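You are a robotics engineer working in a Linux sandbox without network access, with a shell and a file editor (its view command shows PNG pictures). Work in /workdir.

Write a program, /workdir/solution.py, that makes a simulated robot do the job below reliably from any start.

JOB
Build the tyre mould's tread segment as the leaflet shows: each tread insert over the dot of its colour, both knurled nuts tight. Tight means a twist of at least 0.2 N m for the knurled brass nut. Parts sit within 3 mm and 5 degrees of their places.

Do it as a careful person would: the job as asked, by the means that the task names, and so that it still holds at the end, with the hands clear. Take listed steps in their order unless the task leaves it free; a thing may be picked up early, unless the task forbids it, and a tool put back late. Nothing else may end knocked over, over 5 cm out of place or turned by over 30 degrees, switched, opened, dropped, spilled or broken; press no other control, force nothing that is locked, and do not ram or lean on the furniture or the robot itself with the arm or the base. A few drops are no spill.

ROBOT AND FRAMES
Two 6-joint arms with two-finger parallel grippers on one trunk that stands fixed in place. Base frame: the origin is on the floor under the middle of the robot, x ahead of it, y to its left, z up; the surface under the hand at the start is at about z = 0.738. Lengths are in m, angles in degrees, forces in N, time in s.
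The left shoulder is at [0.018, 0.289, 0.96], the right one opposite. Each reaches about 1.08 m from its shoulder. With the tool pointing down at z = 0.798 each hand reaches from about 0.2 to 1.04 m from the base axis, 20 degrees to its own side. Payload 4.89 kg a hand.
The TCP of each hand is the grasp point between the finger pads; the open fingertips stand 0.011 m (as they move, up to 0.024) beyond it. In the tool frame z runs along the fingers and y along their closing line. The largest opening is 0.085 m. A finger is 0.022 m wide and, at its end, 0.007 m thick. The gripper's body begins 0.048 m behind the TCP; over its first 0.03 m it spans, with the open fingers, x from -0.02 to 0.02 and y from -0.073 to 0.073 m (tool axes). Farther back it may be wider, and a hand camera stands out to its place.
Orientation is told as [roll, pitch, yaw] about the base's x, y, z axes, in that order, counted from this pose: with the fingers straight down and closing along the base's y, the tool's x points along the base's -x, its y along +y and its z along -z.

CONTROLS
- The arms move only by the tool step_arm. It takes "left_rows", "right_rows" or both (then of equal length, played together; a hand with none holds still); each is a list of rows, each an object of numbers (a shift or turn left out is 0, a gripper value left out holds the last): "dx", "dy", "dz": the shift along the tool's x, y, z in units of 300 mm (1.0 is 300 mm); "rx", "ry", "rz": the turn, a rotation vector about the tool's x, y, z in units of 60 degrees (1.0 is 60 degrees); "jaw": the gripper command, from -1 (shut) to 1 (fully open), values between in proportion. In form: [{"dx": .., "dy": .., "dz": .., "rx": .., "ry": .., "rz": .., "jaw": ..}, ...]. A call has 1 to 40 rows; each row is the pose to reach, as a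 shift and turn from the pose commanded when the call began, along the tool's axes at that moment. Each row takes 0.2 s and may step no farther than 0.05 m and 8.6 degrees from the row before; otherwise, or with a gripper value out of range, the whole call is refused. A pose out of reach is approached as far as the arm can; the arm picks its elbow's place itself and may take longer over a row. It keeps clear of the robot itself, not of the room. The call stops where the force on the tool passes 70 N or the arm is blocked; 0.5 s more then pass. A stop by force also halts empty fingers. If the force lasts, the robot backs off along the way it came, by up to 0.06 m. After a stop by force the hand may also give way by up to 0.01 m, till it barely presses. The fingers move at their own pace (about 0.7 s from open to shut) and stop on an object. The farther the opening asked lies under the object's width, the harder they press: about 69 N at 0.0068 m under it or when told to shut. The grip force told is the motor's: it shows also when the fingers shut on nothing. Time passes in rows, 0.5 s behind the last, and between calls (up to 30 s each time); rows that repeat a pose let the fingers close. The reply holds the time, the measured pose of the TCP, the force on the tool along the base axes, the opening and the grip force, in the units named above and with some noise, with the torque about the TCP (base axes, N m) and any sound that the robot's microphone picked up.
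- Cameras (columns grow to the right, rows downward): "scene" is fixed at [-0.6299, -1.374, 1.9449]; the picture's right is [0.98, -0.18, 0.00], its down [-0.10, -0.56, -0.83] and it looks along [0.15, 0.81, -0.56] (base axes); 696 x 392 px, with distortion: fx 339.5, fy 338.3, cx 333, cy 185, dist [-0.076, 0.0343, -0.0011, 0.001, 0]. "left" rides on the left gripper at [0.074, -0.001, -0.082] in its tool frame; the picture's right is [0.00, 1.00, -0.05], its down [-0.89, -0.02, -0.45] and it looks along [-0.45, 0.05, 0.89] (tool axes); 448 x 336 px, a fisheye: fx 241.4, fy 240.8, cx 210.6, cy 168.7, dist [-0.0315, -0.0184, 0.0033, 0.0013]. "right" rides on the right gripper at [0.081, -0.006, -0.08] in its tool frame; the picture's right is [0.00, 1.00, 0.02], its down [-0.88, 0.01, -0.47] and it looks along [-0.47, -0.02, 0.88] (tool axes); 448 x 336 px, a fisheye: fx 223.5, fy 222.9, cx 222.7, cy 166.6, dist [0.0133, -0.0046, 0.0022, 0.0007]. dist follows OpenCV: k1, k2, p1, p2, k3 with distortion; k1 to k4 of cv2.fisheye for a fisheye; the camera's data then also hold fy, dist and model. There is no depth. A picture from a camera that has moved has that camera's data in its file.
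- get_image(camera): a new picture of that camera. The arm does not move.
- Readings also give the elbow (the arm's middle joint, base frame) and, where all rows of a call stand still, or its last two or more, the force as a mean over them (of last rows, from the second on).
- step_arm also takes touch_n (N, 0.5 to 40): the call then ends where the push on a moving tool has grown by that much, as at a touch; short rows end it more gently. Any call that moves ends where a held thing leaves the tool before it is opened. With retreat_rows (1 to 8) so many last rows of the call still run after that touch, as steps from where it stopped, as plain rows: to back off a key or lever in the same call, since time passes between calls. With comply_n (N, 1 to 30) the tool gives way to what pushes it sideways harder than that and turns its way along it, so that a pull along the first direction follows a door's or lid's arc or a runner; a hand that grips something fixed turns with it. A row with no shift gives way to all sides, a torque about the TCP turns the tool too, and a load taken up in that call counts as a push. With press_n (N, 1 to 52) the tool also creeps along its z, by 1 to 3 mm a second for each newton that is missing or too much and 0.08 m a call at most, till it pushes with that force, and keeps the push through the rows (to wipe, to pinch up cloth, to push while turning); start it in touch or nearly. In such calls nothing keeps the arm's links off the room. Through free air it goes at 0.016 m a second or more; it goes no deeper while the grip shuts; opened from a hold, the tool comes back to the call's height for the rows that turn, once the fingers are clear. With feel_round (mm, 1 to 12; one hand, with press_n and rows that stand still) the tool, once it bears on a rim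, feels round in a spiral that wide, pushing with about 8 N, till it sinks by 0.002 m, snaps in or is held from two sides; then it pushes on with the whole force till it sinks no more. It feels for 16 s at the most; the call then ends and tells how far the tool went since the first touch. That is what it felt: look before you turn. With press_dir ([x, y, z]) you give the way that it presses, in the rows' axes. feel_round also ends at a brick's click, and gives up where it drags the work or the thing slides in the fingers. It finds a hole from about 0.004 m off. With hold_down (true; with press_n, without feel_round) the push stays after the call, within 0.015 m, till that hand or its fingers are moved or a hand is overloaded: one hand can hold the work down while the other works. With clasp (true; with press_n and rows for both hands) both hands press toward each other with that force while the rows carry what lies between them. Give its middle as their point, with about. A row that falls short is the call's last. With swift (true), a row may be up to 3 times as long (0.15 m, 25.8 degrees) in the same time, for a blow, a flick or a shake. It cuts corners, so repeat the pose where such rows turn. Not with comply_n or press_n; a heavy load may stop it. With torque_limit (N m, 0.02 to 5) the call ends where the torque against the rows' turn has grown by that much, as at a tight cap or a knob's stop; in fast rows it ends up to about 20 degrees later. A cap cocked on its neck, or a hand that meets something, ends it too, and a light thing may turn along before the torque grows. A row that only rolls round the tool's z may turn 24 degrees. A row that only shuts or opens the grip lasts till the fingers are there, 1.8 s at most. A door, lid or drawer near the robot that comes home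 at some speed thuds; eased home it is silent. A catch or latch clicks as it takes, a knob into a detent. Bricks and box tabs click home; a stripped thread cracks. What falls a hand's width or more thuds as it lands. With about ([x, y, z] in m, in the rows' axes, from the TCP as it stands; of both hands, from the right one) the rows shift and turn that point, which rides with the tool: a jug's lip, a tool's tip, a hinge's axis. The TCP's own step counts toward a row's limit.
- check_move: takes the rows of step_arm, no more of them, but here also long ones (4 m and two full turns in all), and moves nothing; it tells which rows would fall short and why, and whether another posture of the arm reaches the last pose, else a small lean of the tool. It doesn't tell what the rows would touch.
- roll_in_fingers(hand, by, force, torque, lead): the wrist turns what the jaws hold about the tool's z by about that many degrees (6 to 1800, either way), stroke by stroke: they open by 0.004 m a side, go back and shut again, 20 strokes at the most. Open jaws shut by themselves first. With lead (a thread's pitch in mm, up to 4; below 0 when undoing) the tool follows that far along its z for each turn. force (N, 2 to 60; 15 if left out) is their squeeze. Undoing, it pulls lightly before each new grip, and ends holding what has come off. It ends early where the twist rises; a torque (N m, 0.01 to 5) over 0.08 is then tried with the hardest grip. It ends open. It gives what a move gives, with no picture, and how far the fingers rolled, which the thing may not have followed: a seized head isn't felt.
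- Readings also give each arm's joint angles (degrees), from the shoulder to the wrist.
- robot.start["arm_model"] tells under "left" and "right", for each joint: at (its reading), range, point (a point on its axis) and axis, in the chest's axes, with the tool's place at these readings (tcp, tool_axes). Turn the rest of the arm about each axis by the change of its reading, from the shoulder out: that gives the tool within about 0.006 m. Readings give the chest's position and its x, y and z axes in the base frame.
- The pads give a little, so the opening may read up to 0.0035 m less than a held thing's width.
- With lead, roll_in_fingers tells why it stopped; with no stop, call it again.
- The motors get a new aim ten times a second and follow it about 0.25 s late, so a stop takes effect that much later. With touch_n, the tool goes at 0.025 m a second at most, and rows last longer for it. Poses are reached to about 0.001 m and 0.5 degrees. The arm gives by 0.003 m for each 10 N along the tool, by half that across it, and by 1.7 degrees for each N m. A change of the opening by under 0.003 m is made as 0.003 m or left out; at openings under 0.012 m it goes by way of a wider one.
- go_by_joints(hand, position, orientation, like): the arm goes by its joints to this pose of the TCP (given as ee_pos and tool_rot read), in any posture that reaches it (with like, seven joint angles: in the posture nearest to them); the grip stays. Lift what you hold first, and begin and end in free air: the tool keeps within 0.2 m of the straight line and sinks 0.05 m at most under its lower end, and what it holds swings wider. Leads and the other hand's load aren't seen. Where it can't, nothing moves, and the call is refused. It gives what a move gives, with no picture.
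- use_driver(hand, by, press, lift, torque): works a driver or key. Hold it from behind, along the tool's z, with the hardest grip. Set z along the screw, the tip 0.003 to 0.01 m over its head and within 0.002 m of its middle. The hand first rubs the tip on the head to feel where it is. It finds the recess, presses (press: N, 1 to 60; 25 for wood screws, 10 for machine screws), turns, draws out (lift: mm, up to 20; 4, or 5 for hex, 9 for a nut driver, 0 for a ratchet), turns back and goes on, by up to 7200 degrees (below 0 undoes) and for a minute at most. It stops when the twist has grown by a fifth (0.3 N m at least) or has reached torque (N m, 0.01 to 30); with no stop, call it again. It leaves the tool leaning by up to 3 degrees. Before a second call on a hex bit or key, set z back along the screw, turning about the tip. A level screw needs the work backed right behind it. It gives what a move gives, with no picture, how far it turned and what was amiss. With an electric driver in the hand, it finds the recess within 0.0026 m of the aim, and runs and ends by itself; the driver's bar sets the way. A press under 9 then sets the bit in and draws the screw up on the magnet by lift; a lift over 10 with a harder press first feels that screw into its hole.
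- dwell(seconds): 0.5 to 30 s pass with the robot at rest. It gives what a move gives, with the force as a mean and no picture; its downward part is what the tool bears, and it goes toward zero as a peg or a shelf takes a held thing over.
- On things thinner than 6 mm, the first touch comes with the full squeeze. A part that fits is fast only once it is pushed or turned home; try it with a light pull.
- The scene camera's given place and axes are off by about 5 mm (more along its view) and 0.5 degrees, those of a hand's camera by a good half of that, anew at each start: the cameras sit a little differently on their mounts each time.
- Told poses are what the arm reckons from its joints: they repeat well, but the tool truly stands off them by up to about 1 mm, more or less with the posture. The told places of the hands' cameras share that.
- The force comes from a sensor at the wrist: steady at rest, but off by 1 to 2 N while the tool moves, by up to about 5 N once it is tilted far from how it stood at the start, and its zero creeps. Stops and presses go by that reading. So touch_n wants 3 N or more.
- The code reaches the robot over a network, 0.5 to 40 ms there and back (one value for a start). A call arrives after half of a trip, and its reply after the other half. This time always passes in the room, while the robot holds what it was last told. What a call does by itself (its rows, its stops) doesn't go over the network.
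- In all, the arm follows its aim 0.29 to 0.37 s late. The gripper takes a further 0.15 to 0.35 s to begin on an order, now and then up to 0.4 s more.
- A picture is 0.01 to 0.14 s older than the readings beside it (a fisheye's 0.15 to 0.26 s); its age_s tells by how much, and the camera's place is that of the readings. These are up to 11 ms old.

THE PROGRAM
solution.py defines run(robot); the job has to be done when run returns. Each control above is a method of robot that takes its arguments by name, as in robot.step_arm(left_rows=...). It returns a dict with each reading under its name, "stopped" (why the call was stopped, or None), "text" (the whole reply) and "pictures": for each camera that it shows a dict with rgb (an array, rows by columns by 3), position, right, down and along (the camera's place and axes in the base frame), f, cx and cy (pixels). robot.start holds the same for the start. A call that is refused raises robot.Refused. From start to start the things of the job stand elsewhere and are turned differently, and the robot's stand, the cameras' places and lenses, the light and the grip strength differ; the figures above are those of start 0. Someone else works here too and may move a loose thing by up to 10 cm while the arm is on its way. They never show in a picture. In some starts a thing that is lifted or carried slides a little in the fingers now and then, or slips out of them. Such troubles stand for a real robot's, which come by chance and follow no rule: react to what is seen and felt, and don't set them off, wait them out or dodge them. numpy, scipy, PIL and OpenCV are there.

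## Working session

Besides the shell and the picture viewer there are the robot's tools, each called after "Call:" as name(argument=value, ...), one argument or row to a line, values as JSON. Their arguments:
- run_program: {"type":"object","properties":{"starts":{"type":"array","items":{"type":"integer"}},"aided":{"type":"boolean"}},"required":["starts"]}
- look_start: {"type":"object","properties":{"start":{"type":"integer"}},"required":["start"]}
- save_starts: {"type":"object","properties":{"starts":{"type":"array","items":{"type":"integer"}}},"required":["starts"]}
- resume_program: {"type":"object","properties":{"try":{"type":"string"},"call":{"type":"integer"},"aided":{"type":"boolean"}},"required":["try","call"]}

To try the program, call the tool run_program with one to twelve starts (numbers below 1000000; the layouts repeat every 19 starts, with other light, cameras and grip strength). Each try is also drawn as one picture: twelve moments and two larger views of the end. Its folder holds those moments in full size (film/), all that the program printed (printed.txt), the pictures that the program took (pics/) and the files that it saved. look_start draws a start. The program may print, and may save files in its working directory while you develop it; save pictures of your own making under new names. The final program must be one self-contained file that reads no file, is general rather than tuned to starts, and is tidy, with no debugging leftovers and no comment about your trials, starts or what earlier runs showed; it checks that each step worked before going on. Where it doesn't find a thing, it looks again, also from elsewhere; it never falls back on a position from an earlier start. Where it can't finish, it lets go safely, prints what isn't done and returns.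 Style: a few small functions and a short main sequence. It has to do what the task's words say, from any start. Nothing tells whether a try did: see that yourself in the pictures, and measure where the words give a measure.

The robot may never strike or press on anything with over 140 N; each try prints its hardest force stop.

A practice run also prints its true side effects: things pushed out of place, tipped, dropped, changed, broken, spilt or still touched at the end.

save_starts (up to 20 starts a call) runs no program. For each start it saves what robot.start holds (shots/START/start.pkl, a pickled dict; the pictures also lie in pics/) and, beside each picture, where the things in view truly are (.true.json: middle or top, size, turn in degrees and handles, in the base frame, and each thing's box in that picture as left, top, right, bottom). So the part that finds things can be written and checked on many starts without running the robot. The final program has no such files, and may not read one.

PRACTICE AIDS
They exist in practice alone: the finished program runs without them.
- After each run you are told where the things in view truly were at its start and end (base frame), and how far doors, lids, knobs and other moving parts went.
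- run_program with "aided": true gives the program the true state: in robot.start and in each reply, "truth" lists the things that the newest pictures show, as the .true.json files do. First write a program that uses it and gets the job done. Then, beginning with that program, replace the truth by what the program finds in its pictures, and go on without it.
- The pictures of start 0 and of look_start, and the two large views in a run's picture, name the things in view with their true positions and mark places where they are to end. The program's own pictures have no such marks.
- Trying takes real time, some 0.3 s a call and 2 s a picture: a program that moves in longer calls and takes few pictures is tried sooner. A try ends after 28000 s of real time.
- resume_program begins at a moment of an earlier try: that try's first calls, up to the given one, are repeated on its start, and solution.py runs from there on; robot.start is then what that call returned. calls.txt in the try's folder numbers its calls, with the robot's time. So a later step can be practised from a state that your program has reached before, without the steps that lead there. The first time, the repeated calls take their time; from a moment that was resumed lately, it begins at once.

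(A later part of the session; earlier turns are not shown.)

```bash
cd /workdir/dev && cat s1_core.py s3_base.py s4_shapes.py
```

```text
"""Builds the tyre mould's tread segment: inserts, pins, dowels, shoulder plates, clamps, nuts."""
import collections
import contextlib
import functools
import itertools

import cv2
import numpy as np
from scipy import ndimage
from scipy.optimize import least_squares
from scipy.spatial import ConvexHull
from scipy.spatial.transform import Rotation

MM = 0.001
X, Y, Z = np.eye(3)


# ---------------------------------------------------------------- poses (4 x 4) and pictures

def shift(x=0.0, y=0.0, z=0.0):
    pose = np.eye(4)
    pose[:3, 3] = x, y, z
    return pose


def turn(degrees):
    """The pose that turns by this rotation vector."""
    pose = np.eye(4)
    pose[:3, :3] = cv2.Rodrigues(np.radians(np.asarray(degrees, float)))[0]
    return pose


def turn_of(pose):
    return Rotation.from_matrix(pose[:3, :3]).as_rotvec(degrees=True)


def put(pose, points):
    return np.asarray(points) @ pose[:3, :3].T + pose[:3, 3]


def norm(vectors):
    return np.linalg.norm(vectors, axis=-1)


def unit(vectors):
    return vectors / (norm(vectors)[..., None] + 1e-12)


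def wrap(degrees):
    return (degrees + 180) % 360 - 180


def heading(vector):
    return np.degrees(np.arctan2(vector[1], vector[0]))


def swing(start, end):
    """The shortest rotation vector that takes one direction to another."""
    axis = np.cross(start, end) + 1e-8 * Y
    return unit(axis) * np.degrees(np.arctan2(norm(axis), np.dot(start, end)))


inv = np.linalg.inv
DOWN = turn(180 * Y)


class View:
    """A fisheye picture, with the pose and the opening that the hand had."""

    def __init__(self, picture, tool, opening, frame, mount):
        self.rgb = picture["rgb"].astype(np.float32)
        self.focal = np.array([picture["f"], picture["fy"]])
        self.centre = np.array([picture["cx"], picture["cy"]])
        self.lens = np.append(np.asarray(picture["dist"])[::-1], 1.0)
        self.told = shift(*picture["position"])
        self.told[:3, :3] = np.transpose([picture[axis] for axis in ("right", "down", "along")])
        self.tool, self.opening, self.pose = tool, opening, frame @ self.told @ mount

    def project(self, points):
        local = (points - self.pose[:3, 3]) @ self.pose[:3, :3]
        radius = np.hypot(local[..., 0], local[..., 1]) + 1e-12
        angle = np.arctan2(radius, local[..., 2])
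        stretch = angle * np.polyval(self.lens, np.minimum(angle, 1.3) ** 2) / radius
        return local[..., :2] * stretch[..., None] * self.focal + self.centre

    def clear(self):
        """1 where the picture shows the room, 0 on the gripper and outside the lens."""
        mask = cv2.dilate((self.rgb.max(-1) > 6).astype(np.uint8), np.ones((3, 3)))
        mask[np.hypot(*((np.indices(mask.shape)[::-1].T - self.centre) / self.focal).T) < 0.85] = 1
        return self.blank(mask, [put(self.tool, skin(*block, 10 * MM)) for block in gripper_blocks(self.opening)[:7]])

    def blank(self, mask, clouds):
        """The mask with 0 on and just around these clouds of points."""
        mask = mask.astype(np.float32)
        for points in clouds:
            cv2.fillConvexPoly(mask, cv2.convexHull(self.project(points).round().astype(np.int32)), 0)
        return cv2.erode(mask, np.ones((5, 5)), borderValue=0)

    def vivid(self):
        """The picture smoothed, with its colours weighted over its shading."""
        return cv2.GaussianBlur(2 * self.rgb - self.rgb.mean(-1, keepdims=True), (0, 0), 0.7)

    def faint(self):
        """The change of colour from pixel to pixel that begins to count as an edge."""
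        return 3 + 0.06 * cv2.GaussianBlur(self.rgb.mean(-1), (0, 0), 4)

    def edges(self):
        """For each pixel, its edge's strength (0 to 1) times the cosine and sine of twice its direction."""
        down, right = np.gradient(self.vivid, axis=(0, 1))
        xx, yy, xy = ((a * b).sum(-1) for a, b in ((right, right), (down, down), (right, down)))
        return np.dstack([xx - yy, 2 * xy]) * (self.clear / (xx + yy + self.faint ** 2))[..., None]

    def wide_edges(self):
        return cv2.GaussianBlur(self.edges, (0, 0), 1.3)

    def odd(self):
        """How unlike both the wooden top and the green felt each pixel is (0 to 1)."""
        logs = np.log(cv2.GaussianBlur(self.rgb, (0, 0), 0.8) + 15)
        r, g, b = logs[self.clear > 0].T
        logs = 4.5 * logs - 3.5 * logs.mean(-1, keepdims=True)
        grounds = [logs[self.clear > 0][shown] for shown in ((r > g) & (r > b + 0.2), (g > r + 0.1) & (g > b - 0.1))]
        unlike = np.min([norm(logs - np.median(ground, 0)) for ground in grounds if len(ground)] + [0 * self.clear + 9], 0)
        return unlike ** 2 / (unlike ** 2 + 0.7 ** 2)


def sample(image, pixels):
    """The image's values at these places (any shape, last axis: column, row); 0 outside."""
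    if not pixels.size:
        return np.zeros(pixels.shape[:-1] + image.shape[2:])
    grid = pixels.astype(np.float32).reshape(-1, pixels.shape[-2], 2)
    return cv2.remap(image, grid, None, cv2.INTER_LINEAR).reshape(pixels.shape[:-1] + image.shape[2:])


def plane(pose, half_x, half_y, step):
    """A grid of points in the pose's xy plane."""
    x, y = np.meshgrid(*(np.arange(-round(half / step), round(half / step) + 1) * step for half in (half_x, half_y)))
    return put(pose, np.stack([x, y, 0 * x], -1))


def skin(low, high, step):
    """Points on the faces of a box."""
    axes = [np.linspace(a, b, int(abs(b - a) / step) + 2) for a, b in zip(low, high)]
    points = np.stack(np.meshgrid(*axes), -1).reshape(-1, 3)
    return points[((points == low) | (points == high)).any(1)]


def fingertip(opening):
    """How far the fingertips stand beyond the TCP: the fingers swing on links."""
    return np.sqrt((57.5 * MM) ** 2 - (opening / 2 - 5.7 * MM) ** 2) - 33.3 * MM


def gripper_blocks(opening):
    """Boxes, in the tool's frame, round the fingers, the palm, the body and the camera."""
    pad, tip = opening / 2 / MM, fingertip(opening) / MM
    finger = [((-11, pad, tip - 6), (11, pad + 7.5, tip)), ((-11, pad, tip - 38), (11, pad + 13, tip - 6)),
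              ((-19.5, min(pad, 20), -70), (19.5, pad + 31, tip - 38))]
    palm = [((-30, -62, -105), (30, 62, -68)), ((-45, -62, -260), (45, 62, -105)), ((45, -28, -130), (110, 28, -70))]
    return np.concatenate([finger, np.multiply(finger, [1, -1, 1]), palm]) * MM


@functools.lru_cache(maxsize=64)
def gripper_cloud(opening):
    return np.vstack([skin(low, high, norm(high - low) / 8) for low, high in gripper_blocks(opening)])


# ---------------------------------------------------------------- the base plate

DOTS = {"red": -77.2, "yellow": -39.6, "green": 0.0, "blue": 41.6, "white": 79.2}


def tint(rgb, colour):
    """How strongly each pixel shows a dot's colour."""
    r, g, b = np.moveaxis(rgb, -1, 0)
    return {"red": lambda: r - np.maximum(g, b), "yellow": lambda: np.minimum(r, g) - b,
            "green": lambda: g - np.maximum(r, b), "blue": lambda: b - np.maximum(r, g),
            "white": lambda: rgb.min(-1), "grey": lambda: 0.55 - np.ptp(rgb, axis=-1)}[colour]()


def spots(image, radius):
    """How much each round spot of this radius stands out from all that lies around it."""
    blurred = cv2.GaussianBlur(image, (0, 0), radius / 2)
    size = 2 * round(1.7 * radius) + 1
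    ring = cv2.circle(np.zeros((size, size), np.uint8), (size // 2, size // 2), size // 2, 1)
    return blurred - cv2.dilate(blurred, ring)


def spot_base(view, height):
    """The base plate's rough pose from its row of dots, and how plainly the faintest dot shows."""
    step = 1.5 * MM
    grid = plane(shift(*view.pose[:2, 3], height), 0.45, 0.45, step)
    top = sample(view.rgb, view.project(grid))
    found = {colour: cv2.dilate(spots(tint(top, colour), 4), np.ones((5, 5))) for colour in DOTS}
    greens = np.argwhere(found["green"] > 8)[:, ::-1]
    best = (0, None)
    for yaw, scale in itertools.product(range(0, 360, 2), (0.88, 0.92, 0.96, 1.0, 1.04)) if len(greens) else ():
        along = turn(yaw * Z)[:2, 0] * scale * MM / step
        shown = np.array([sample(found[colour], greens + x * along) for colour, x in DOTS.items()])
        score = shown.min(0) + 0.01 * shown.mean(0)
        column, row = greens[score.argmax()]
        best = max(best, (score.max(), shift(*grid[row, column]) @ turn(yaw * Z)), key=lambda b: b[0])
    return best


def dot_pose(base, colour, scale):
    return base @ shift(DOTS[colour] * MM * scale, -2.3 * MM * scale)


def dot_pixel(view, pose, colour, radius, within):
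    """Where the picture shows the middle of a dot that lies near this pose; None if it shows none."""
    step = radius / 16
    pixels = view.project(plane(pose, within + radius, within + radius, step))
    image = tint(sample(view.rgb, pixels), colour)
    found = spots(image, 16)[16:-16, 16:-16]
    row, column = np.add(np.unravel_index(found.argmax(), found.shape), 16)
    apart = np.hypot(*(np.indices(image.shape) - np.array([row, column])[:, None, None]))
    inside, outside = np.median(image[apart < 10]), np.median(image[abs(apart - 24) < 2])
    weight = np.clip(2 * (image - outside) / (inside - outside + 1e-6) - 0.5, 0, 1) * (apart < 24)
    if found.max() < 8 or not 0.75 < weight.sum() / (np.pi * 16 ** 2) < 1.3:
        return None
    return sample(pixels.astype(np.float32), np.array([ndimage.center_of_mass(weight)[::-1]]))[0].astype(float)


def calibrate(views, base):
    """The camera's true seat on the hand, the base plate's pose and the parts' scale, from the dots."""
    def unpack(p):
        return shift(*p[:3] * MM) @ turn(p[3:6]), base @ shift(*p[6:9] * MM) @ turn(p[9] * Z), 0.965 + p[10] / 100

    def errors(p):
        mount, pose, scale = unpack(p)
        for view in views:
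            view.pose = view.told @ mount
        misses = [view.project(dot_pose(pose, colour, scale)[:3, 3]) - pixel for view, colour, pixel in seen]
        return np.hstack(misses + [0.05 * p[:6] / [3, 3, 3, 0.3, 0.3, 0.3]])

    values = np.zeros(11)
    for within in (25 * MM, 8 * MM):
        _, pose, scale = unpack(values)
        seen = [(view, colour, dot_pixel(view, dot_pose(pose, colour, scale), colour, 6 * MM * scale, within))
                for view in views for colour in DOTS]
        seen = [sight for sight in seen if sight[2] is not None]
        result = least_squares(errors, values, loss="soft_l1", f_scale=0.2)
        values = result.x
    return unpack(values)


# ---------------------------------------------------------------- the parts' shapes (mm, before scaling)

class Shape:
    """A solid made of an outline (x, z): drawn out along y to a width or, without one, spun about z."""
    FAR = 30.0

    def __init__(self, outline, width=None, marks=(), spacing=3.0):
        outline = np.array(outline, float)
        self.width, self.corner, self.cell = width, outline.min(0) - self.FAR, max(0.5, spacing / 10)
        self.low, self.high = (np.array([x, side * (width or 2 * outline[:, 0].max()) / 2, z])
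                               for side, (x, z) in ((-1, outline.min(0)), (1, outline.max(0))))
        self.middle, self.extent = (self.low + self.high) / 2, self.high - self.low
        inside = np.zeros(((np.ptp(outline, axis=0)[::-1] + 2 * self.FAR) / self.cell).astype(int), np.uint8)
        cv2.fillPoly(inside, [((outline - self.corner) / self.cell).round().astype(np.int32)], 1)
        depth = ndimage.distance_transform_edt(inside) - inside - ndimage.distance_transform_edt(1 - inside)
        self.nearness = np.maximum(depth * self.cell + self.FAR, 0).astype(np.float32)
        edges = [*self.trace(np.insert(outline, 1, 0, 1), spacing), *marks]
        self.points, self.tangents, self.faces, self.others, sharp = np.array(edges).transpose(1, 0, 2)
        self.sharp = sharp.any(1)

    def trace(self, corners, spacing):
        """Pieces of the edges: middle, span, the normals of the two faces and whether the edge is sharp."""
        for before, start, end in zip(np.roll(corners, 1, 0), corners, np.roll(corners, -1, 0)):
            face, last = np.cross(Y, unit(end - start)), np.cross(Y, unit(start - before))
            line = pieces(start, end, spacing)
            if self.width:
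                yield from ((p + side * self.width / 2, span, face, side, Z) for p, span in line for side in (Y, -Y))
                across = pieces(start - self.width / 2 * Y, start + self.width / 2 * Y, spacing)
                yield from ((p, span, face, last, Z) for p, span in across if face @ last < 0.9)
            elif start[0] > 0:
                sharp = max(abs(face[2]), abs(last[2])) > 0.99 and np.cross(last, face)[1] < 0
                for spin in (turn(a * Z)[:3, :3] for a in range(0, 360, 15)):
                    yield spin @ start, spin @ Y * start[0] * np.radians(15), spin @ face, spin @ last, Z * sharp
                for a, (p, span) in itertools.product(range(0, 360, 20), line if end[0] > 0 else ()):
                    left, spin, right = (turn((a + b) * Z)[:3, :3] for b in (-10, 0, 10))
                    yield spin @ p, spin @ span, left @ face, right @ face, 0 * Z

    def distance(self, points):
        x, y, z = np.moveaxis(points, -1, 0)
        flat = np.stack([x if self.width else np.hypot(x, y), z], -1)
        gap = self.FAR - sample(self.nearness, (flat - self.corner) / self.cell)
        return np.maximum(gap, abs(y) - self.width / 2) if self.width else gap


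def pieces(start, end, spacing):
    count = round(norm(end - start) / spacing)
    return [(start + (end - start) * (i + 0.5) / count, (end - start) / count) for i in range(count)]


def ring(centre, radius, normal=Z):
    """The edge of a hole or a dot."""
    spins = [(turn(swing(Z, normal)) @ turn(a * Z))[:3, :3] * radius for a in range(0, 360, 30)]
    return [(centre + spin @ X, spin @ Y * np.radians(30), normal, normal, Z) for spin in spins]


def spun(*half, **options):
    return Shape(list(half) + [(-r, z) for r, z in half[::-1]], **options)


def slab(length, width, height):
    return Shape([(-length / 2, -height), (length / 2, -height), (length / 2, 0), (-length / 2, 0)], width, spacing=10)


def tread(x):
    """The height of the tread's curved floor over the carrier."""
    return 20.1 + x ** 2 / 625


def insert_shape(colour, length, ribs_from, ribs_to):
    def on_top(x, y=0, above=0.5):
        return np.array([x, y, tread(DOTS[colour] + x) + above])

    normal = unit(np.cross(on_top(1) - on_top(-1), Y))
    marks = ring(on_top(DOT_SHIFTS[colour]), 3.7, normal) + ring(on_top(0), 5.1, normal) * (colour != "green")
    ribs = [((ribs_from, 13.3), (ribs_to, 13.3))] + [((x, 16), (x + 6.5, 25)) for x in (ribs_from + 4.5, ribs_to - 10)]
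    for side, rib in itertools.product((-1, 1), ribs):
        start, end = (on_top(x, side * y, 3) for x, y in rib)
        marks += [(point + flank * np.cross(Z, unit(span)), span / 2, normal, normal, Z)
                  for point, span in pieces(start, end, 5) for flank in (-1.6, 1.6)]
    marks += [piece for y in PEGS for piece in ring(y * Y, 3.2, -Z)]
    top = [on_top(x, 0, 0)[::2] for x in np.linspace(length / 2, -length / 2, 5)]
    return Shape([(-length / 2, 0), (length / 2, 0)] + top, 54, marks)


PEGS = 14, -18
DOT_SHIFTS = {"red": 12, "yellow": 10.5, "green": 0, "blue": 10.5, "white": -11.8}
SHAPES = {
    "red": insert_shape("red", 42, -10.5, 20),
    "yellow": insert_shape("yellow", 32, -15, 15),
    "green": insert_shape("green", 46, -22, 22),
    "blue": insert_shape("blue", 36, -17, 17),
    "white": insert_shape("white", 38, -18, 8),
    "pin": spun((0.5, 0), (3, 0.7), (4.8, 3), (4.8, 16.8), (6, 17.2), (6, 26), (5.5, 27), spacing=2),
    "dowel": spun((3.5, 0), (5, 2.5), (5, 25.5), (3.5, 28), spacing=2),
    "plate": Shape([(-98, 0), (98, 0)] + [(x, 33.2 + x * x / 586) for x in np.linspace(98, -98, 13)], 18, spacing=5),
    "clamp": Shape([(-20, 0), (19.5, 0), (19.5, 44.4), (-28.5, 44.4), (-28.5, 37), (-20, 32)], 52,
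                   ring(44.4 * Z, 4.4) + ring(0 * Z, 4.4, -Z)),
    "nut": spun((9, 0), (9, 4), (14.5, 4), (14.5, 14.7), marks=ring(14.7 * Z, 4.2) + ring(0 * Z, 4.2, -Z)),
    "carrier": slab(289, 110, 22), "stud": spun((4, 0), (4, 54)), "rack": slab(156, 70, 16),
    "board": slab(720, 270, 12), "table": slab(2000, 2000, 10),
    "leaflet": Shape([(0, 0), (193, 0), (175, 265)], 420, spacing=15)}
COLOURS = {**{colour: colour for colour in DOTS}, "white": "grey", "dowel": "grey", "clamp": "grey", "carrier": "grey",
           "pin": "yellow", "nut": "yellow", "plate": "blue"}


class Part:
    """A shape at a pose, at the kit's scale."""

    def __init__(self, kind, pose, scale):
        self.kind, self.pose, self.scale, self.shape, self.size = kind, pose, scale, SHAPES[kind], scale * MM
        self.middle, self.score = put(pose, self.shape.middle * self.size), 0.0

    def at(self, pose):
        return Part(self.kind, pose, self.scale)

    def move(self, motion):
        self.pose, self.middle = motion @ self.pose, put(motion, self.middle)

    @property
    def points(self):
        return put(self.pose, self.shape.points * self.size)

    def likes(self, step=15):
        """The part in the poses that look the same."""
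        spins = (0, 180) if self.kind == "plate" else (0,) if self.shape.width else range(0, 360, step)
        return [self.at(self.pose @ turn(spin * Z)) for spin in spins]

    def distance(self, points):
        return self.shape.distance(put(inv(self.pose), points) / self.size) * self.size

    def outline(self, view, screens=()):
        """Points on the edges that face the camera and are not behind the screens, and their tangents."""
        shape, camera = self.shape, view.pose[:3, 3]
        sight = unit(put(inv(self.pose), camera) - shape.points * self.size)
        one, two = (shape.faces * sight).sum(1), (shape.others * sight).sum(1)
        shown = np.where(shape.sharp, np.maximum(one, two) > 0.1, one * two < 0)
        points, tangents = self.points[shown], shape.tangents[shown] @ self.pose[:3, :3].T
        if not screens:
            return points, tangents
        rays = points + unit(camera - points) * np.array([1, 2.5, 5, 8, 12, 17, 23, 30, 38, 48])[:, None, None] * MM
        free = np.all([part.distance(rays).min(0) > -0.4 * MM for part in screens], 0)
        return points[free], tangents[free]
```

```bash
cd /workdir/dev && cat s5_fit.py s6_bench.py
```

```text
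# ---------------------------------------------------------------- matching shapes to pictures

def traced(view, points, tangents):
    """Where pieces of edges fall in the picture, their normals there and their lengths."""
    pixels = view.project(points)
    spans = view.project(points + 0.1 * MM * tangents) - pixels
    return pixels, unit(spans)[..., ::-1] * [1, -1], 10 * norm(spans)


def agreement(edges, pixels, normals):
    """How well the picture's edges follow each of these pieces (-1 to 1)."""
    (c, s), found = normals.T.astype(np.float32), sample(edges, pixels)
    return found[..., 0] * (c * c - s * s) + found[..., 1] * (2 * c * s)


def slide(part, views, shifts):
    """The part at that one of the shifts where its edges agree best with the pictures."""
    total, length = np.zeros(len(shifts)), 20
    for view in views:
        points, tangents = part.outline(view)
        points, tangents = (a[::len(points) // 110 + 1] for a in (points, tangents))
        pixels, normals, lengths = traced(view, points, tangents)
        slopes = (view.project(points + MM * np.eye(3)[:, None]) - pixels) / MM
        moved = pixels.astype(np.float32) + np.tensordot(shifts.astype(np.float32), slopes.astype(np.float32), 1)
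        total, length = total + agreement(view.wide_edges, moved, normals) @ lengths, length + lengths.sum()
    best = part.at(shift(*shifts[total.argmax()]) @ part.pose)
    best.score = total.max() / length
    return best


def colour_miss(part, views):
    """How much the pictures lack the colour of the part's top, or of its dot (0 to 1)."""
    mark = part.middle + Z * (part.points[:, 2].max() - part.middle[2]) * (0.3 if part.kind == "plate" else 0.9)
    mark = mark + part.pose[:3, 1] * 9 * MM * (part.kind in ("nut", "clamp"))
    if part.kind in DOTS:
        x = DOT_SHIFTS[part.kind]
        mark = put(part.pose, np.array([x, 0, tread(DOTS[part.kind] + x)]) * part.size)
        views = [view for view in views if unit(view.pose[:3, 3] - mark) @ part.pose[:3, 2] > 0.25]
    spots = [(view, view.project(mark + 1.5 * MM * np.array([X, Y, -X, -Y]))) for view in views]
    colours = [c for view, pixels in spots for c in sample(view.rgb, pixels)[sample(view.clear, pixels) > 0.5]]
    if not colours:
        return 0.6
    colour = np.average(np.log(np.add(colours, 10)), 0, np.clip(255 - np.min(colours, 1), 1, 80))
    return np.clip(1 - tint(colour, COLOURS[part.kind]) / 0.3, 0, 1)


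def likeness(part, views, others=()):
    """How well the pictures show the part: up to 1 for edges in all directions, less where its colour is missing."""
    shown, sought = np.zeros((2, 2)), 10 * np.eye(2)
    for view in views:
        pixels, normals, lengths = traced(view, *part.outline(view, [part, *others]))
        across = unit(normals @ view.pose[:2, :2].T)
        shown += across.T * lengths * agreement(view.edges, pixels, normals) @ across
        sought += across.T * lengths * sample(view.clear, pixels) @ across
    weakest = np.linalg.eigvals(inv(sought) @ shown).real.min()
    return 0.6 * shown.trace() / sought.trace() + 0.4 * weakest - 0.2 * colour_miss(part, views)


def edge_misses(part, view, others, within):
    """For each piece of edge: the way to the picture's edge (px), its trust and how a move of the part changes it."""
    points, tangents = part.outline(view, [part, *others])
    if not len(points):
        return np.zeros((0, 8))
    pixels, normals, lengths = traced(view, points, tangents)
    steps = np.arange(-within - 0.5, within + 0.6, 0.25)
    lines, steps = pixels[:, None] + steps[:, None] * normals[:, None], steps[2:-2]
    colours = sum(sample(view.vivid, lines + a * normals[:, None, ::-1] * [1, -1]) for a in (-1, 0, 1)) / 3
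    change = norm(colours[:, 4:] - colours[:, :-4]) / (sample(view.faint, pixels)[:, None] + 1e-3)
    peaks = (change == ndimage.maximum_filter1d(change, 7, axis=1)) & (abs(steps) < within)
    trust = peaks * sample(view.clear, lines[:, 2:-2]) * change ** 2 / (1 + change ** 2)
    best = np.arange(len(points)), (trust * change ** 0.5 * np.exp(-(steps / within) ** 2)).argmax(1)
    crest = np.maximum(change - 0.8 * change[best][:, None], 0) * (abs(steps - steps[best[1], None]) < 1.1)
    slopes = 10 * ((view.project(points + 0.1 * MM * np.eye(3)[:, None]) - pixels) * normals).sum(-1).T
    turns = np.cross((points - part.middle) / MM, slopes) * np.radians(1)
    return np.column_stack([crest @ steps / (crest.sum(1) + 1e-9), trust[best] * lengths / 3, slopes, turns])


def fit(part, views, freedom, axes=np.eye(3), others=(), reaches=(4, 3, 3, 2, 2)):
    """The part moved onto the pictures' edges. freedom: its likely shifts (mm) and turns (degrees) on the axes."""
    basis, moved = np.kron(np.eye(2), axes) * freedom, np.zeros(6)
    for within in reaches:
        rows = np.vstack([edge_misses(part, view, others, within) for view in views])
        misses, trust, slopes, step = rows[:, 0], rows[:, 1], rows[:, 2:] @ basis, np.zeros(6)
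        for tolerance in np.geomspace(within, 0.25 * within, 6):
            weighted = slopes.T * trust / (1 + ((misses - slopes @ step) / tolerance) ** 2) ** 2
            step = np.linalg.solve(weighted @ slopes + np.eye(6), weighted @ misses - moved)
        moved, step = moved + step, basis @ step
        part = part.at(shift(*part.middle + step[:3] * MM) @ turn(step[3:]) @ shift(*-part.middle) @ part.pose)
    part.score = likeness(part, views, others)
    return part


# ---------------------------------------------------------------- what lies on the bench

FAMILIES = {("plate",): (196, 20, 20), (*DOTS, "clamp"): (56, 44, 15), ("nut",): (26, 24, 8), ("pin", "dowel"): (14, 10, 8)}
SURE, LIKELY, FAINT = 0.4, 0.25, 0.2


def family_of(kind):
    return next(family for family in FAMILIES if kind in family)


def overlay(views, images, points, known=()):
    """What the images show at these points, where no known part hides them; the nearest cameras count most."""
    total, count = 0.06, 0.2
    for view, image in zip(views, images):
        pixels, clear = view.project(points), view.blank(view.clear, [part.points for part in known])
        weight = sample(clear, pixels) * (0.3 / norm(points - view.pose[:3, 3])) ** 4
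        total, count = total + weight * sample(image, pixels), count + weight
    return (total / count).astype(np.float32)


def mean_over(image, length, width, yaw, aside=0):
    """At each pixel, the image's mean over a turned rectangle of this size (pixels)."""
    reach = np.hypot(length, width) / 2 + 2
    x, y, _ = np.moveaxis(plane(turn(-yaw * Z), reach, reach, 1), -1, 0)
    kernel = np.clip(length / 2 + 0.5 - abs(x), 0, 1) * np.clip(width / 2 + 0.5 - abs(y - aside), 0, 1)
    return cv2.filter2D(image, -1, kernel / kernel.sum())


def blobs(image, length, width):
    """The rows and columns of bright patches of about this size, the plainest first."""
    bright = np.max([mean_over(image, length, width, yaw)
                     - 0.9 * np.maximum(mean_over(image, length + 16, width, yaw), mean_over(image, length, width + 16, yaw))
                     for yaw in np.arange(0, 180, min(15, 360 / length))], 0)
    peaks = np.argwhere((bright == ndimage.maximum_filter(bright, int(width) | 1)) & (bright > 0.04))
    return tuple(peaks[np.argsort(-bright[tuple(peaks.T)])].T)


def rest_poses(kind, size, toppled):
    """The poses in which a part can rest on a plane, with its middle over the origin."""
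    shape = SHAPES[kind]
    tips = [90 * Y] + [180 * Y] * (kind != "dowel") + [-90 * Y, 90 * X, -90 * X] * bool(shape.width) if toppled else [0 * Y]
    for tip in map(turn, tips):
        extent = abs(tip[:3, :3]) @ shape.extent
        count = round(0.6 * norm(extent[:2])) + 4 if shape.width or abs(tip[2, 2]) < 0.5 else 1
        for yaw in np.arange(count) * 360 / count:
            yield shift(z=extent[2] / 2 * size) @ turn(yaw * Z) @ tip @ shift(*-shape.middle * size)


class Bench:
    """The fixed things, the parts that are in place and the loose ones, as the pictures have shown them."""
    STEP = 2 * MM

    def __init__(self, base, scale):
        self.base, self.scale, self.size = base, scale, scale * MM
        places = [("table", 0, 0, -34), ("board", 0, -25, -22), ("carrier", 0, 0, 0), ("rack", 270, -25, -6),
                  ("stud", -120, 0, 0), ("stud", 120, 0, 0)]
        self.table, self.board, *self.fixed = (Part(kind, base @ shift(*np.multiply(place, self.size)), scale)
                                               for kind, *place in places)
        self.mould = [part for part in self.fixed if part.kind != "rack"]
        self.placed, self.aim, self.loose, self.tried, self.spins = [], [], [], [], itertools.cycle((0, 35, -35))
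        self.grid = plane(self.table.pose @ shift(0.015, 0.04), 0.52, 0.29, self.STEP)

    def near(self, point, within=0.06):
        return [part for part in self.fixed + self.placed + self.loose if norm(part.points - point).min() < within]

    def gaps(self, points, but=None):
        """How far these points stay from each thing nearby; with no part in question, from the next place too."""
        things = [self.table, self.board] + self.fixed + self.placed + self.loose + self.aim * (but is None)
        middle = points.mean(0)
        reach = norm(points - middle).max() + 0.03
        return np.array([part.distance(points).min() for part in things if part is not but
                         and norm(part.middle - middle) < reach + norm(part.shape.extent) / 2 * part.size])

    def ground(self, points):
        """The points moved onto the table, the board, the carrier or the rack."""
        height = np.full(points.shape[:-1], self.table.pose[2, 3])
        for part in (self.board, *self.fixed[:2]):
            over = (abs(put(inv(part.pose), points)) < part.shape.high * self.size)[..., :2].all(-1)
            height = np.where(over, part.pose[2, 3], height)
        return points + (height - points[..., 2])[..., None] * Z

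    def follow(self, views):
        """Takes note if the carrier has slid on the felt; the places on it go along."""
        carrier, shifts = self.mould[0], plane(np.eye(4), 12 * MM, 12 * MM, 2 * MM).reshape(-1, 3)
        here, there = (fit(start, views, [2, 2, 0, 0, 0, 1], others=self.placed + self.aim, reaches=(6, 4, 3, 2, 2))
                       for start in (carrier, slide(carrier, views, shifts)))
        seen = there if there.score > here.score + 0.1 else here
        if seen.score > SURE and norm(seen.points - carrier.points).max() > 1.3 * MM:
            motion = seen.pose @ inv(carrier.pose)
            for part in self.mould:
                part.move(motion)

    def find_leaflet(self, views):
        """The leaflet's stand, from the line where its pale sheet meets the table."""
        pale = overlay(views, [(v.rgb[..., 2] + 9) / (v.rgb.max(-1) + 9) for v in views], self.grid)
        behind = put(inv(self.base), self.grid)[..., 1] > 125 * self.size
        steps = {yaw: (mean_over(pale, 210, 2, yaw, 1.5) - mean_over(pale, 210, 2, yaw, -1.5)) * behind
                 for yaw in np.arange(-30, 30.1, 1.0)}
        yaw = max(steps, key=lambda yaw: steps[yaw].max())
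        foot = self.grid.reshape(-1, 3)[steps[yaw].argmax()]
        return Part("leaflet", shift(*foot) @ turn((heading(self.base[:, 1]) + yaw) * Z), 1.0)

    def supports(self, point, length):
        """The planes that a part here may rest on; at the board's edge it may lean from there to the table."""
        yield shift(*self.ground(point))
        local, step = put(inv(self.board.pose), point), self.board.shape.extent[2] * self.size
        beyond = abs(local[:2]) - self.board.shape.high[:2] * self.size
        for axis in np.flatnonzero((beyond > -0.3 * length) & (beyond.max() < 0.6 * length)):
            slope = step / max(beyond[axis] + 0.45 * length, 1.8 * step)
            normal = Z + slope * np.sign(local[axis]) * self.board.pose[:3, axis]
            yield shift(*point[:2], self.board.pose[2, 3] - slope * beyond[axis]) @ turn(swing(Z, normal))
        if abs(beyond.max()) < 0.4 * length:
            yield shift(*self.ground(point) + np.sign(beyond.max()) * step * Z)
        if self.over_carrier(point, min(0.3 * length, 0.015)):
            yield self.perch(point, min(0.5 * length, 0.03))

    def over_carrier(self, point, margin=0.0):
        return (abs(put(inv(self.mould[0].pose), point)) < self.mould[0].shape.high * self.size + margin)[:2].all()

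    def perch(self, point, radius):
        """The plane on which a thing of this radius comes to rest on the carrier, its pegs and its parts."""
        pegs = put(self.mould[0].pose, np.multiply([(x, y, 10) for x in DOTS.values() for y in PEGS], self.size))
        floor = self.ground(plane(shift(*point), radius, radius, self.STEP)).reshape(-1, 3)
        tops = np.vstack([pegs, floor, point - Z] + [part.points for part in self.placed])
        faces = ConvexHull(tops[norm((tops - point)[:, :2]) < radius]).equations
        faces = faces[faces[:, 2] > 0.3]
        heights = -(faces[:, :2] @ point[:2] + faces[:, 3]) / faces[:, 2]
        return shift(*point[:2], heights.min()) @ turn(swing(Z, faces[heights.argmin(), :3]))

    def settle(self, part, support, views, others):
        """The part fitted to the pictures; it scores less where it floats, sinks into something or has toppled."""
        slack = 1 if support[2, 2] > 0.999 and abs(part.pose[2, 2]) > 0.9 else 6
        part = fit(part, views, [2, 2, 0.3 * slack, 0.4 * slack, 0.4 * slack, 3], support[:3, :3], others)
        gap = min(other.distance(part.points).min() for other in (self.table, self.board, *others))
        part.score -= 0.03 * max(abs(gap) / MM - 2, 0) + 0.02 * (1 - part.pose[2, 2]) + 0.1 * self.over_carrier(part.middle)
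        part.score -= any(other.distance(part.middle[None])[0] < 0 for other in self.placed)
        sunk = (self.ground(part.points) - part.points)[:, 2]
        part.move(shift(z=sunk[sunk < 3 * MM].max(initial=0)))
        return part

    def identify(self, point, kinds, views, within):
        """The part of one of these kinds, near this point, that the pictures show best."""
        views = sorted((v for v in views if sample(v.clear, v.project(point[None]))[0] > 0.5),
                       key=lambda v: norm(v.pose[:3, 3] - point))[:6]
        shifts = plane(np.eye(4), within, within, 2.2 * MM).reshape(-1, 3)
        shifts, others, found = shifts[norm(shifts) < within], self.near(point), [Part(kinds[0], shift(*point), 1)]
        for toppled in (False, True) if views else ():
            for kind in kinds:
                for support in self.supports(point, SHAPES[kind].extent.max() * self.size):
                    tries = [slide(Part(kind, support @ pose, self.scale), views[:3], shifts @ support[:3, :3].T)
                             for pose in rest_poses(kind, self.size, toppled)]
                    found += [self.settle(part, support, views, others) for part in best_first(tries)[:3]]
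            if best_first(found)[0].score > SURE and SHAPES[kinds[0]].width:
                break
        return max(found, key=lambda part: part.score - 0.1 * sum(
            old.kind == part.kind and old.pose[:3, 2] @ part.pose[:3, 2] > 0.8 for old in self.tries(part)))

    def find_parts(self, views, missing):
        """Searches the pictures for the missing parts, the large ones first."""
        ground, self.loose = self.ground(self.grid), []
        for family, (length, width, height) in FAMILIES.items():
            wanted, points = [kind for kind in missing if kind in family], ground + height * MM * Z
            odd = overlay(views, [view.odd for view in views], points, self.fixed + self.placed + self.loose)
            for point in points[blobs(odd, length * MM / self.STEP, width * MM / self.STEP)][:len(wanted) + 12 + 20 * (length < 20)]:
                if sum(part.kind in family and part.score - self.doubt(part) > SURE for part in self.loose) >= len(wanted):
                    break
                if all(part.distance(point[None]) > 2 * MM for part in self.fixed + self.placed + self.loose):
                    part = self.identify(point, sorted(set(wanted)), views, (0.5 * width + 5) * MM)
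                    if LIKELY / 2 < part.score:
                        part = best_first([part, self.identify(part.middle, [part.kind], views, 8 * MM)])[0]
                    self.loose += [part] * bool(part.score > LIKELY)
            surplus = best_first(part for part in self.loose if part.kind in family)[len(wanted) + 2 * (length < 20):]
            self.loose = [part for part in self.loose if part not in surplus]

    def find_fallen(self, views, kind):
        """Searches on and beside the carrier, where the colours give no hint, for a part that has fallen."""
        points = plane(self.mould[0].pose @ shift(z=0.02), 0.16, 0.06, 0.02).reshape(-1, 3)
        found = best_first(self.identify(point, [kind], views, 15 * MM) for point in points)[:4]
        part = best_first(found + [self.identify(part.middle, [kind], views, 8 * MM) for part in found])[0]
        self.loose += [part] * bool(part.score > FAINT)

    def revise(self, guess, views, missing):
        """The part that closer pictures show in place of the guess; its neighbours are brought up to date too."""
        self.loose = [part for part in self.loose if norm(part.middle - guess.middle) > 9 * MM] + [guess]
        for old in [part for part in self.near(guess.middle) if part in self.loose]:
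            self.loose.remove(old)
            kinds = [kind for kind in family_of(old.kind) if kind == old.kind or kind in missing and old is guess]
            new = self.identify(old.middle, kinds, views, 9 * MM)
            self.loose += [new] if new.score > FAINT else [old] * (old is not guess)
        return new

    def tries(self, part):
        """The parts that the fingers have failed to find where this one seems to lie."""
        return [old for old in self.tried if norm(part.middle - old.middle) < 0.015]

    def doubt(self, part):
        """What speaks against taking this part next; one that has fallen on the carrier is in the way."""
        return 0.2 * len(self.tries(part)) + 0.1 * (abs(part.pose[2, 2]) < 0.7) - 0.5 * self.over_carrier(part.middle)


def best_first(parts):
    return sorted(parts, key=lambda part: -part.score)
```

```bash
cd /workdir/dev && cat s7_arm.py s9_main.py
```

```text
# ---------------------------------------------------------------- the arms

class Failed(Exception):
    """A step did not work."""


class Lost(Exception):
    """The job cannot go on."""


class Arm:
    OPEN, WRIST, SIDE, REACH, MARGIN = 0.085, 0.242, 0.134, 0.805, 0.015

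    def __init__(self, robot, hand):
        self.robot, self.hand, self.reply = robot, hand, robot.start
        self.sign = 1 if hand == "left" else -1
        self.shoulder = np.add(robot.start["chest position"], [0.06, 0.42 * self.sign, 0])
        self.home = shift(*self.shoulder + [0.29, 0.18 * self.sign, 0.04]) @ DOWN
        self.frame, self.mount, self.misses = np.eye(4), np.eye(4), []
        self.bench = self.other = self.held = None

    def read(self, name):
        return np.array(self.reply[f"{self.hand}_{name}"])

    @property
    def pose(self):
        angles = Rotation.from_euler("xyz", self.read("tool_rot"), degrees=True)
        return self.frame @ shift(*self.read("ee_pos")) @ turn(angles.as_rotvec(degrees=True)) @ DOWN

    @property
    def opening(self):
        return float(self.read("opening"))

    def view(self, reply):
        return View(reply["pictures"][self.hand], self.pose, self.opening, self.frame, self.mount)

    def look(self):
        return self.view(self.robot.get_image(camera=self.hand))

    def posture(self, tool):
        """How far the arm stretches for this pose, the way that it points, and the tool's lean and spin."""
        wrist = tool[:3, 3] - self.WRIST * tool[:3, 2] - self.shoulder
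        pan = heading(wrist) + self.sign * np.degrees(np.arcsin(min(1, self.SIDE / norm(wrist[:2]))))
        across = turn(pan * Z)[:3, 1]
        stretch = norm(wrist + self.sign * self.SIDE * across - 0.1 * unit(np.cross(tool[:3, 2], across)))
        lean = swing(-Z, tool[:3, 2])
        spin = heading((turn(-lean) @ tool @ DOWN)[:3, 0])
        return stretch, pan, lean, pan + wrap(spin - pan)

    def strain(self, tool):
        """How near this pose takes the wrist to the end of its range (0 to 1); infinite out of reach."""
        stretch, pan, _, spin = self.posture(tool)
        within = 0.14 < stretch < self.REACH and abs(spin - pan) < 170 and pan * self.sign > -55
        return ((spin - pan) / 170) ** 2 if within else np.inf

    def way(self, *stops):
        """Poses through the stops, a row apart, that turn the wrist through its free range."""
        for start, end in zip(stops, stops[1:]):
            a, b = (np.hstack([pose[:3, 3], *self.posture(pose)[2:]]) for pose in (start, end))
            count = int(max(norm((b - a)[:3]) / 0.04, (norm((b - a)[3:6]) + abs(b - a)[6]) / 8) + 0.99)
            yield from (shift(*s[:3]) @ turn(s[3:6]) @ turn(s[6] * Z) @ DOWN for s in np.linspace(a, b, count + 1)[1:])
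            yield from [end] * bool(count)

    def call(self, control, **arguments):
        """Runs one of the robot's controls and tells why it stopped."""
        try:
            self.reply = control(**arguments)
        except self.robot.Refused as refusal:
            raise Failed(f"a move of the {self.hand} arm was refused: {refusal}")
        if self.held and "left the tool" in str(self.reply["stopped"]):
            lost, self.held = self.held, None
            self.bench.loose = [part for part in self.bench.loose if part.kind != lost.kind]  # all are sought anew
            raise Failed(f"the {lost.kind} slipped out of the fingers")
        return self.reply["stopped"]

    def play(self, steps, opening=None, **options):
        """One call of step_arm; the steps are poses in the tool's frame."""
        rows = [dict(zip(("dx", "dy", "dz", "rx", "ry", "rz"), np.append(s[:3, 3] / 0.3, turn_of(s) / 60).tolist()))
                for s in steps]
        if opening is not None:
            rows[0]["jaw"] = float(np.clip(2 * opening / self.OPEN - 1, -1, 1))
        return self.call(self.robot.step_arm, **{f"{self.hand}_rows": rows}, **options)

    def stay(self, rows=1, **options):
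        return self.play([np.eye(4)] * rows, **options)

    def move(self, *goals, opening=None):
        """Goes through the goals; a second go makes up for what the arm had given under a push."""
        for stops, tolerance in ((goals, 4 * MM), (goals[-1:], 10 * MM)):
            poses = [*self.way(self.pose, *stops), goals[-1], goals[-1]]
            while poses:
                steps = [inv(self.pose) @ p for p in poses[:40]]
                steps = list(itertools.takewhile(lambda step: norm(turn_of(step)) < 165, steps))
                if self.play(steps, opening):
                    raise Failed(f"the {self.hand} arm was stopped: {self.reply['stopped']}")
                poses = poses[len(steps):]
            if norm((self.pose - goals[-1])[:3, 3]) < tolerance:
                return
        raise Failed(f"the {self.hand} arm fell short")

    def creep(self, goal):
        """Goes slowly to the goal and stops at a touch; tells how far is left."""
        step = inv(self.pose) @ goal
        shares = [*np.linspace(0, 1, min(int(norm(step[:3, 3]) / (5 * MM)), 36) + 2)[1:], 1, 1]
        if not self.play([shift(*step[:3, 3] * s) @ turn(turn_of(step) * s) for s in shares], touch_n=5):
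            whole = np.round((goal - self.pose)[:3, 3] / MM) * MM  # the motors aim at whole millimetres
            if 0 < norm(whole) < 6 * MM:
                self.play([inv(self.pose) @ shift(*whole) @ self.pose] * 2)
        return norm((goal - self.pose)[:3, 3])

    def lower(self, height):
        """Creeps straight down to this height; tells how far is left."""
        return self.creep(shift(z=height - self.pose[2, 3]) @ self.pose)

    def cloud(self, tool, opening=None):
        """Points on the gripper and on what it holds."""
        held = [self.held.points] if self.held else []
        return put(tool, np.vstack([gripper_cloud(opening or self.opening), *held]))

    def hover(self, tool, opening=None):
        """The pose raised over the height of loose parts and clear of all else."""
        tool = shift(z=max(0, self.bench.base[2, 3] + 0.04 - self.cloud(tool, opening)[:, 2].min())) @ tool
        while self.bench.gaps(self.cloud(tool, opening)).min() < self.MARGIN:
            tool = shift(z=5 * MM) @ tool
        return tool

    def travel(self, goal, opening=None):
        """Goes up, across as low as is safe, and down to a goal in free air."""
        wide = max(opening or 0, self.opening)
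        ends = [self.hover(self.pose, wide), self.hover(goal, wide)]
        if ends[0][2, 3] > self.pose[2, 3] + 5 * MM:
            self.move(ends[0])
        height = min(end[2, 3] for end in ends)
        while any(self.bench.gaps(self.cloud(pose, wide)).min() < 0.8 * self.MARGIN for pose in self.finely(*ends)):
            height += 0.015
            ends = [shift(z=max(0, height - end[2, 3])) @ end for end in ends]
        self.move(*ends, goal, opening=opening)

    def finely(self, start, end):
        poses = [start, *self.way(start, end)]
        return [a + share * (b - a) for a, b in zip(poses, poses[1:]) for share in (0.33, 0.67, 1)]

    def park(self):
        if norm((self.pose - self.home)[:3, 3]) > 0.02:
            self.travel(self.home)


def nearest(arms, part):
    return min(arms, key=lambda arm: norm(part.middle - arm.shoulder))


# ---------------------------------------------------------------- looking

def look_at(arm, point, stance, spin=0, lean=0):
    """A list of one picture, or none, taken with the point at about this stance in the tool's frame."""
    arm.other.park()
    outward = unit(np.cross(point - arm.shoulder, Z))
    spin += heading(arm.bench.base[:, 1])
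    choices = []
    for tip, more in itertools.product((0, 12, 24, 36, 48), (0, -40, 40)):
        ideal = shift(*point) @ turn(tip * outward) @ turn((spin + more) * Z) @ turn(lean * Y) @ DOWN @ inv(shift(*stance))
        tool = arm.hover(ideal, Arm.OPEN)
        choices.append((arm.strain(tool) + tip / 12 + abs(more) / 30 + (tool - ideal)[2, 3] / 0.02, tool))
    cost, tool = min(choices, key=lambda choice: choice[0])
    if np.isinf(cost):
        return []
    arm.travel(tool, Arm.OPEN)
    return [arm.look()]


def look_closely(arm, point):
    stances = (0.05, 0.085, 0.065), (-0.025, 0, 0.065), (0.05, -0.085, 0.065)
    return [view for stance in stances for view in look_at(arm, point, stance)]


def find_base(arms):
    """The carrier's rough pose, from the first pictures or from others taken high over the table."""
    views = [arm.view(arm.robot.start) for arm in arms]
    for arm, x in itertools.product(arms, (0.6, 0.75, 0.45)):
        plain, base = max((spot_base(view, arm.shoulder[2] - 0.194) for view in views), key=lambda found: found[0])
        if plain > 15:
            return base
        arm.other.move(shift(z=0.05) @ arm.other.home)
        arm.move(shift(x, 0, arm.shoulder[2] + 0.09) @ DOWN)
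        views = [arm.look()]
    raise Lost("the carrier was not found")


def find_bench(arms):
    """Finds the carrier and the leaflet, and how each camera sits on its hand."""
    bench = Bench(find_base(arms), 1.0)
    for arm in arms:
        arm.bench = arm.other.bench = bench
        stances = [(0.16, 0, 0), (0.09, 0, 25), (0.11, 0, -20), (0.1, -80, 0), (0.1, 0, 0), (0.1, 80, 0)][::arm.sign]
        views = [view for height, spin, lean in stances + [(0.1, 135 * arm.sign, 0)]
                 for view in look_at(arm, bench.base[:3, 3], (0.02, 0, height), spin, lean)]
        views += [view for y in (-0.15, 0.15) for view in look_at(arm, bench.base[:3, 3], (0.02, y, 0.18))]
        arm.mount, base, scale = calibrate(views, bench.base)
        if arm is arms[0]:
            bench = Bench(base, scale)
            bench.fixed.append(bench.find_leaflet(views))
        arm.frame = bench.base @ inv(base)
    return bench


def survey(arms, missing):
    """Looks over the whole table for the missing parts, from other angles each time."""
    bench, views = arms[0].bench, []
    spin = next(bench.spins)
    for arm in sorted(arms, key=lambda arm: abs(arm.pose[1, 3])):
        for x, ys in ((0.03, (0.11, -0.03, -0.17)), (0.2, (-0.17, -0.03, 0.11)), (0.37, (0.22, 0.09, -0.04, -0.17))):
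            for y in ys:
                views += look_at(arm, put(bench.base, [-x * arm.sign, y, -0.025]), (-0.01, 0, 0.18), spin, 15)
    bench.fixed[-1] = bench.find_leaflet(views)
    bench.find_parts(views, missing)
    if sum(part.kind == missing[0] and part.score > SURE for part in bench.loose) < missing.count(missing[0]):
        bench.find_fallen(views, missing[0])


def locate(arms, kind, missing):
    """A loose part of this kind, just seen from close by."""
    bench = arms[0].bench
    for again in range(4):
        if again:
            survey(arms, missing)
        guesses = [part for part in bench.loose if (part.kind in family_of(kind) if again else
                                                    part.kind == kind and part.score - bench.doubt(part) > FAINT / 2)]
        for guess in sorted(guesses, key=lambda part: (part.kind != kind) / 2 + bench.doubt(part) - part.score):
            part = bench.revise(guess, look_closely(nearest(arms, guess), guess.middle), missing)
            if part in bench.loose and part.kind == kind:
                return part
    raise Lost(f"no loose {kind} was found")


# ---------------------------------------------------------------- the job

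Step = collections.namedtuple("Step", "part entry caught")


def leaflet_steps(bench):
    """Each part in its place, in the leaflet's order, with the offset that it comes from and its guides' height."""
    def step(kind, place, entry, caught, yaw=0):
        pose = bench.base @ shift(*np.multiply(place, bench.size)) @ turn(yaw * Z)
        return Step(Part(kind, pose, bench.scale), bench.base[:3, :3] @ entry * bench.size, caught * bench.size)

    return ([step(colour, (x, 0, 0), (2, 0, 12), 4) for colour, x in DOTS.items()]
            + [step("pin", (x, 0, tread(x) - 11.2), (0, 0, 17), 8) for x in DOTS.values() if x]
            + [step("dowel", (x, y, -12.3), (0, 0, 17), 10.5) for x in (-60, 60) for y in (37, -37)]
            + [step("plate", (0, y, 0), (0, y / 15, 21), 9) for y in (37, -37)]
            + [step("clamp", (x, 0, 0), (0, 0, 59), 9, 180 * (x < 0)) for x in (-120, 120)]
            + [step("nut", (x, 0, 44.6), (0, 0, 14), 9) for x in (-120, 120)])


def deliver(arms, steps):
    """Takes a loose part to the first step's place, by way of a free place if it cannot be gripped for that."""
    goal, bench = steps[0].part, arms[0].bench
    for _ in range(3):
        part = locate(arms, goal.kind, [step.part.kind for step in steps])
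        bench.tried.append(part)
        way = choose_way(arms, part, goal)
        pick(way.take)
        bench.loose.remove(bench.tried.pop())
        if way.meeting:
            hand_over(way.take, way.give, way.meeting)
        if way.goal is goal:
            return seat(way.give.arm, way.give.part, steps[0])
        set_down(way.give.arm, way.give.part)


def let_go(arms):
    """Puts down whatever is held and takes both hands clear."""
    for arm in 3 * sorted(arms, key=lambda arm: bool(arm.held)):
        with contextlib.suppress(Failed):
            if arm.held:
                set_down(arm, laid_out(arm, arm.held.at(DOWN @ arm.held.pose)))
            arm.park()


def attempt(action, arms, *arguments):
    try:
        return action(arms, *arguments)
    except Failed as trouble:
        print(f"Trying again: {trouble}.")
        let_go(arms)
        return np.inf


def carry_out(arms, steps):
    """Works at the first step until its part is home."""
    proud, arms[0].bench.aim = None, [steps[0].part]
    for _ in range(6):
        if proud is None:
            attempt(deliver, arms, steps)
        proud = attempt(secure, arms, steps[0].part)
        if proud is not None and proud < 2 * MM:
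            return
    raise Lost(f"the {steps[0].part.kind} would not go home")


def run(robot):
    arms = left, right = Arm(robot, "left"), Arm(robot, "right")
    left.other, right.other = right, left
    bench = find_bench(arms)
    steps = leaflet_steps(bench)
    bench.mould += [step.part for step in steps]
    try:
        while steps:
            carry_out(arms, steps)
            bench.placed.append(steps.pop(0).part)
        print("The tread segment is built and both nuts are tight.")
    except Lost as trouble:
        print(f"Giving up: {trouble}. Not done: {', '.join(step.part.kind for step in steps)}.")
    let_go(arms)
```

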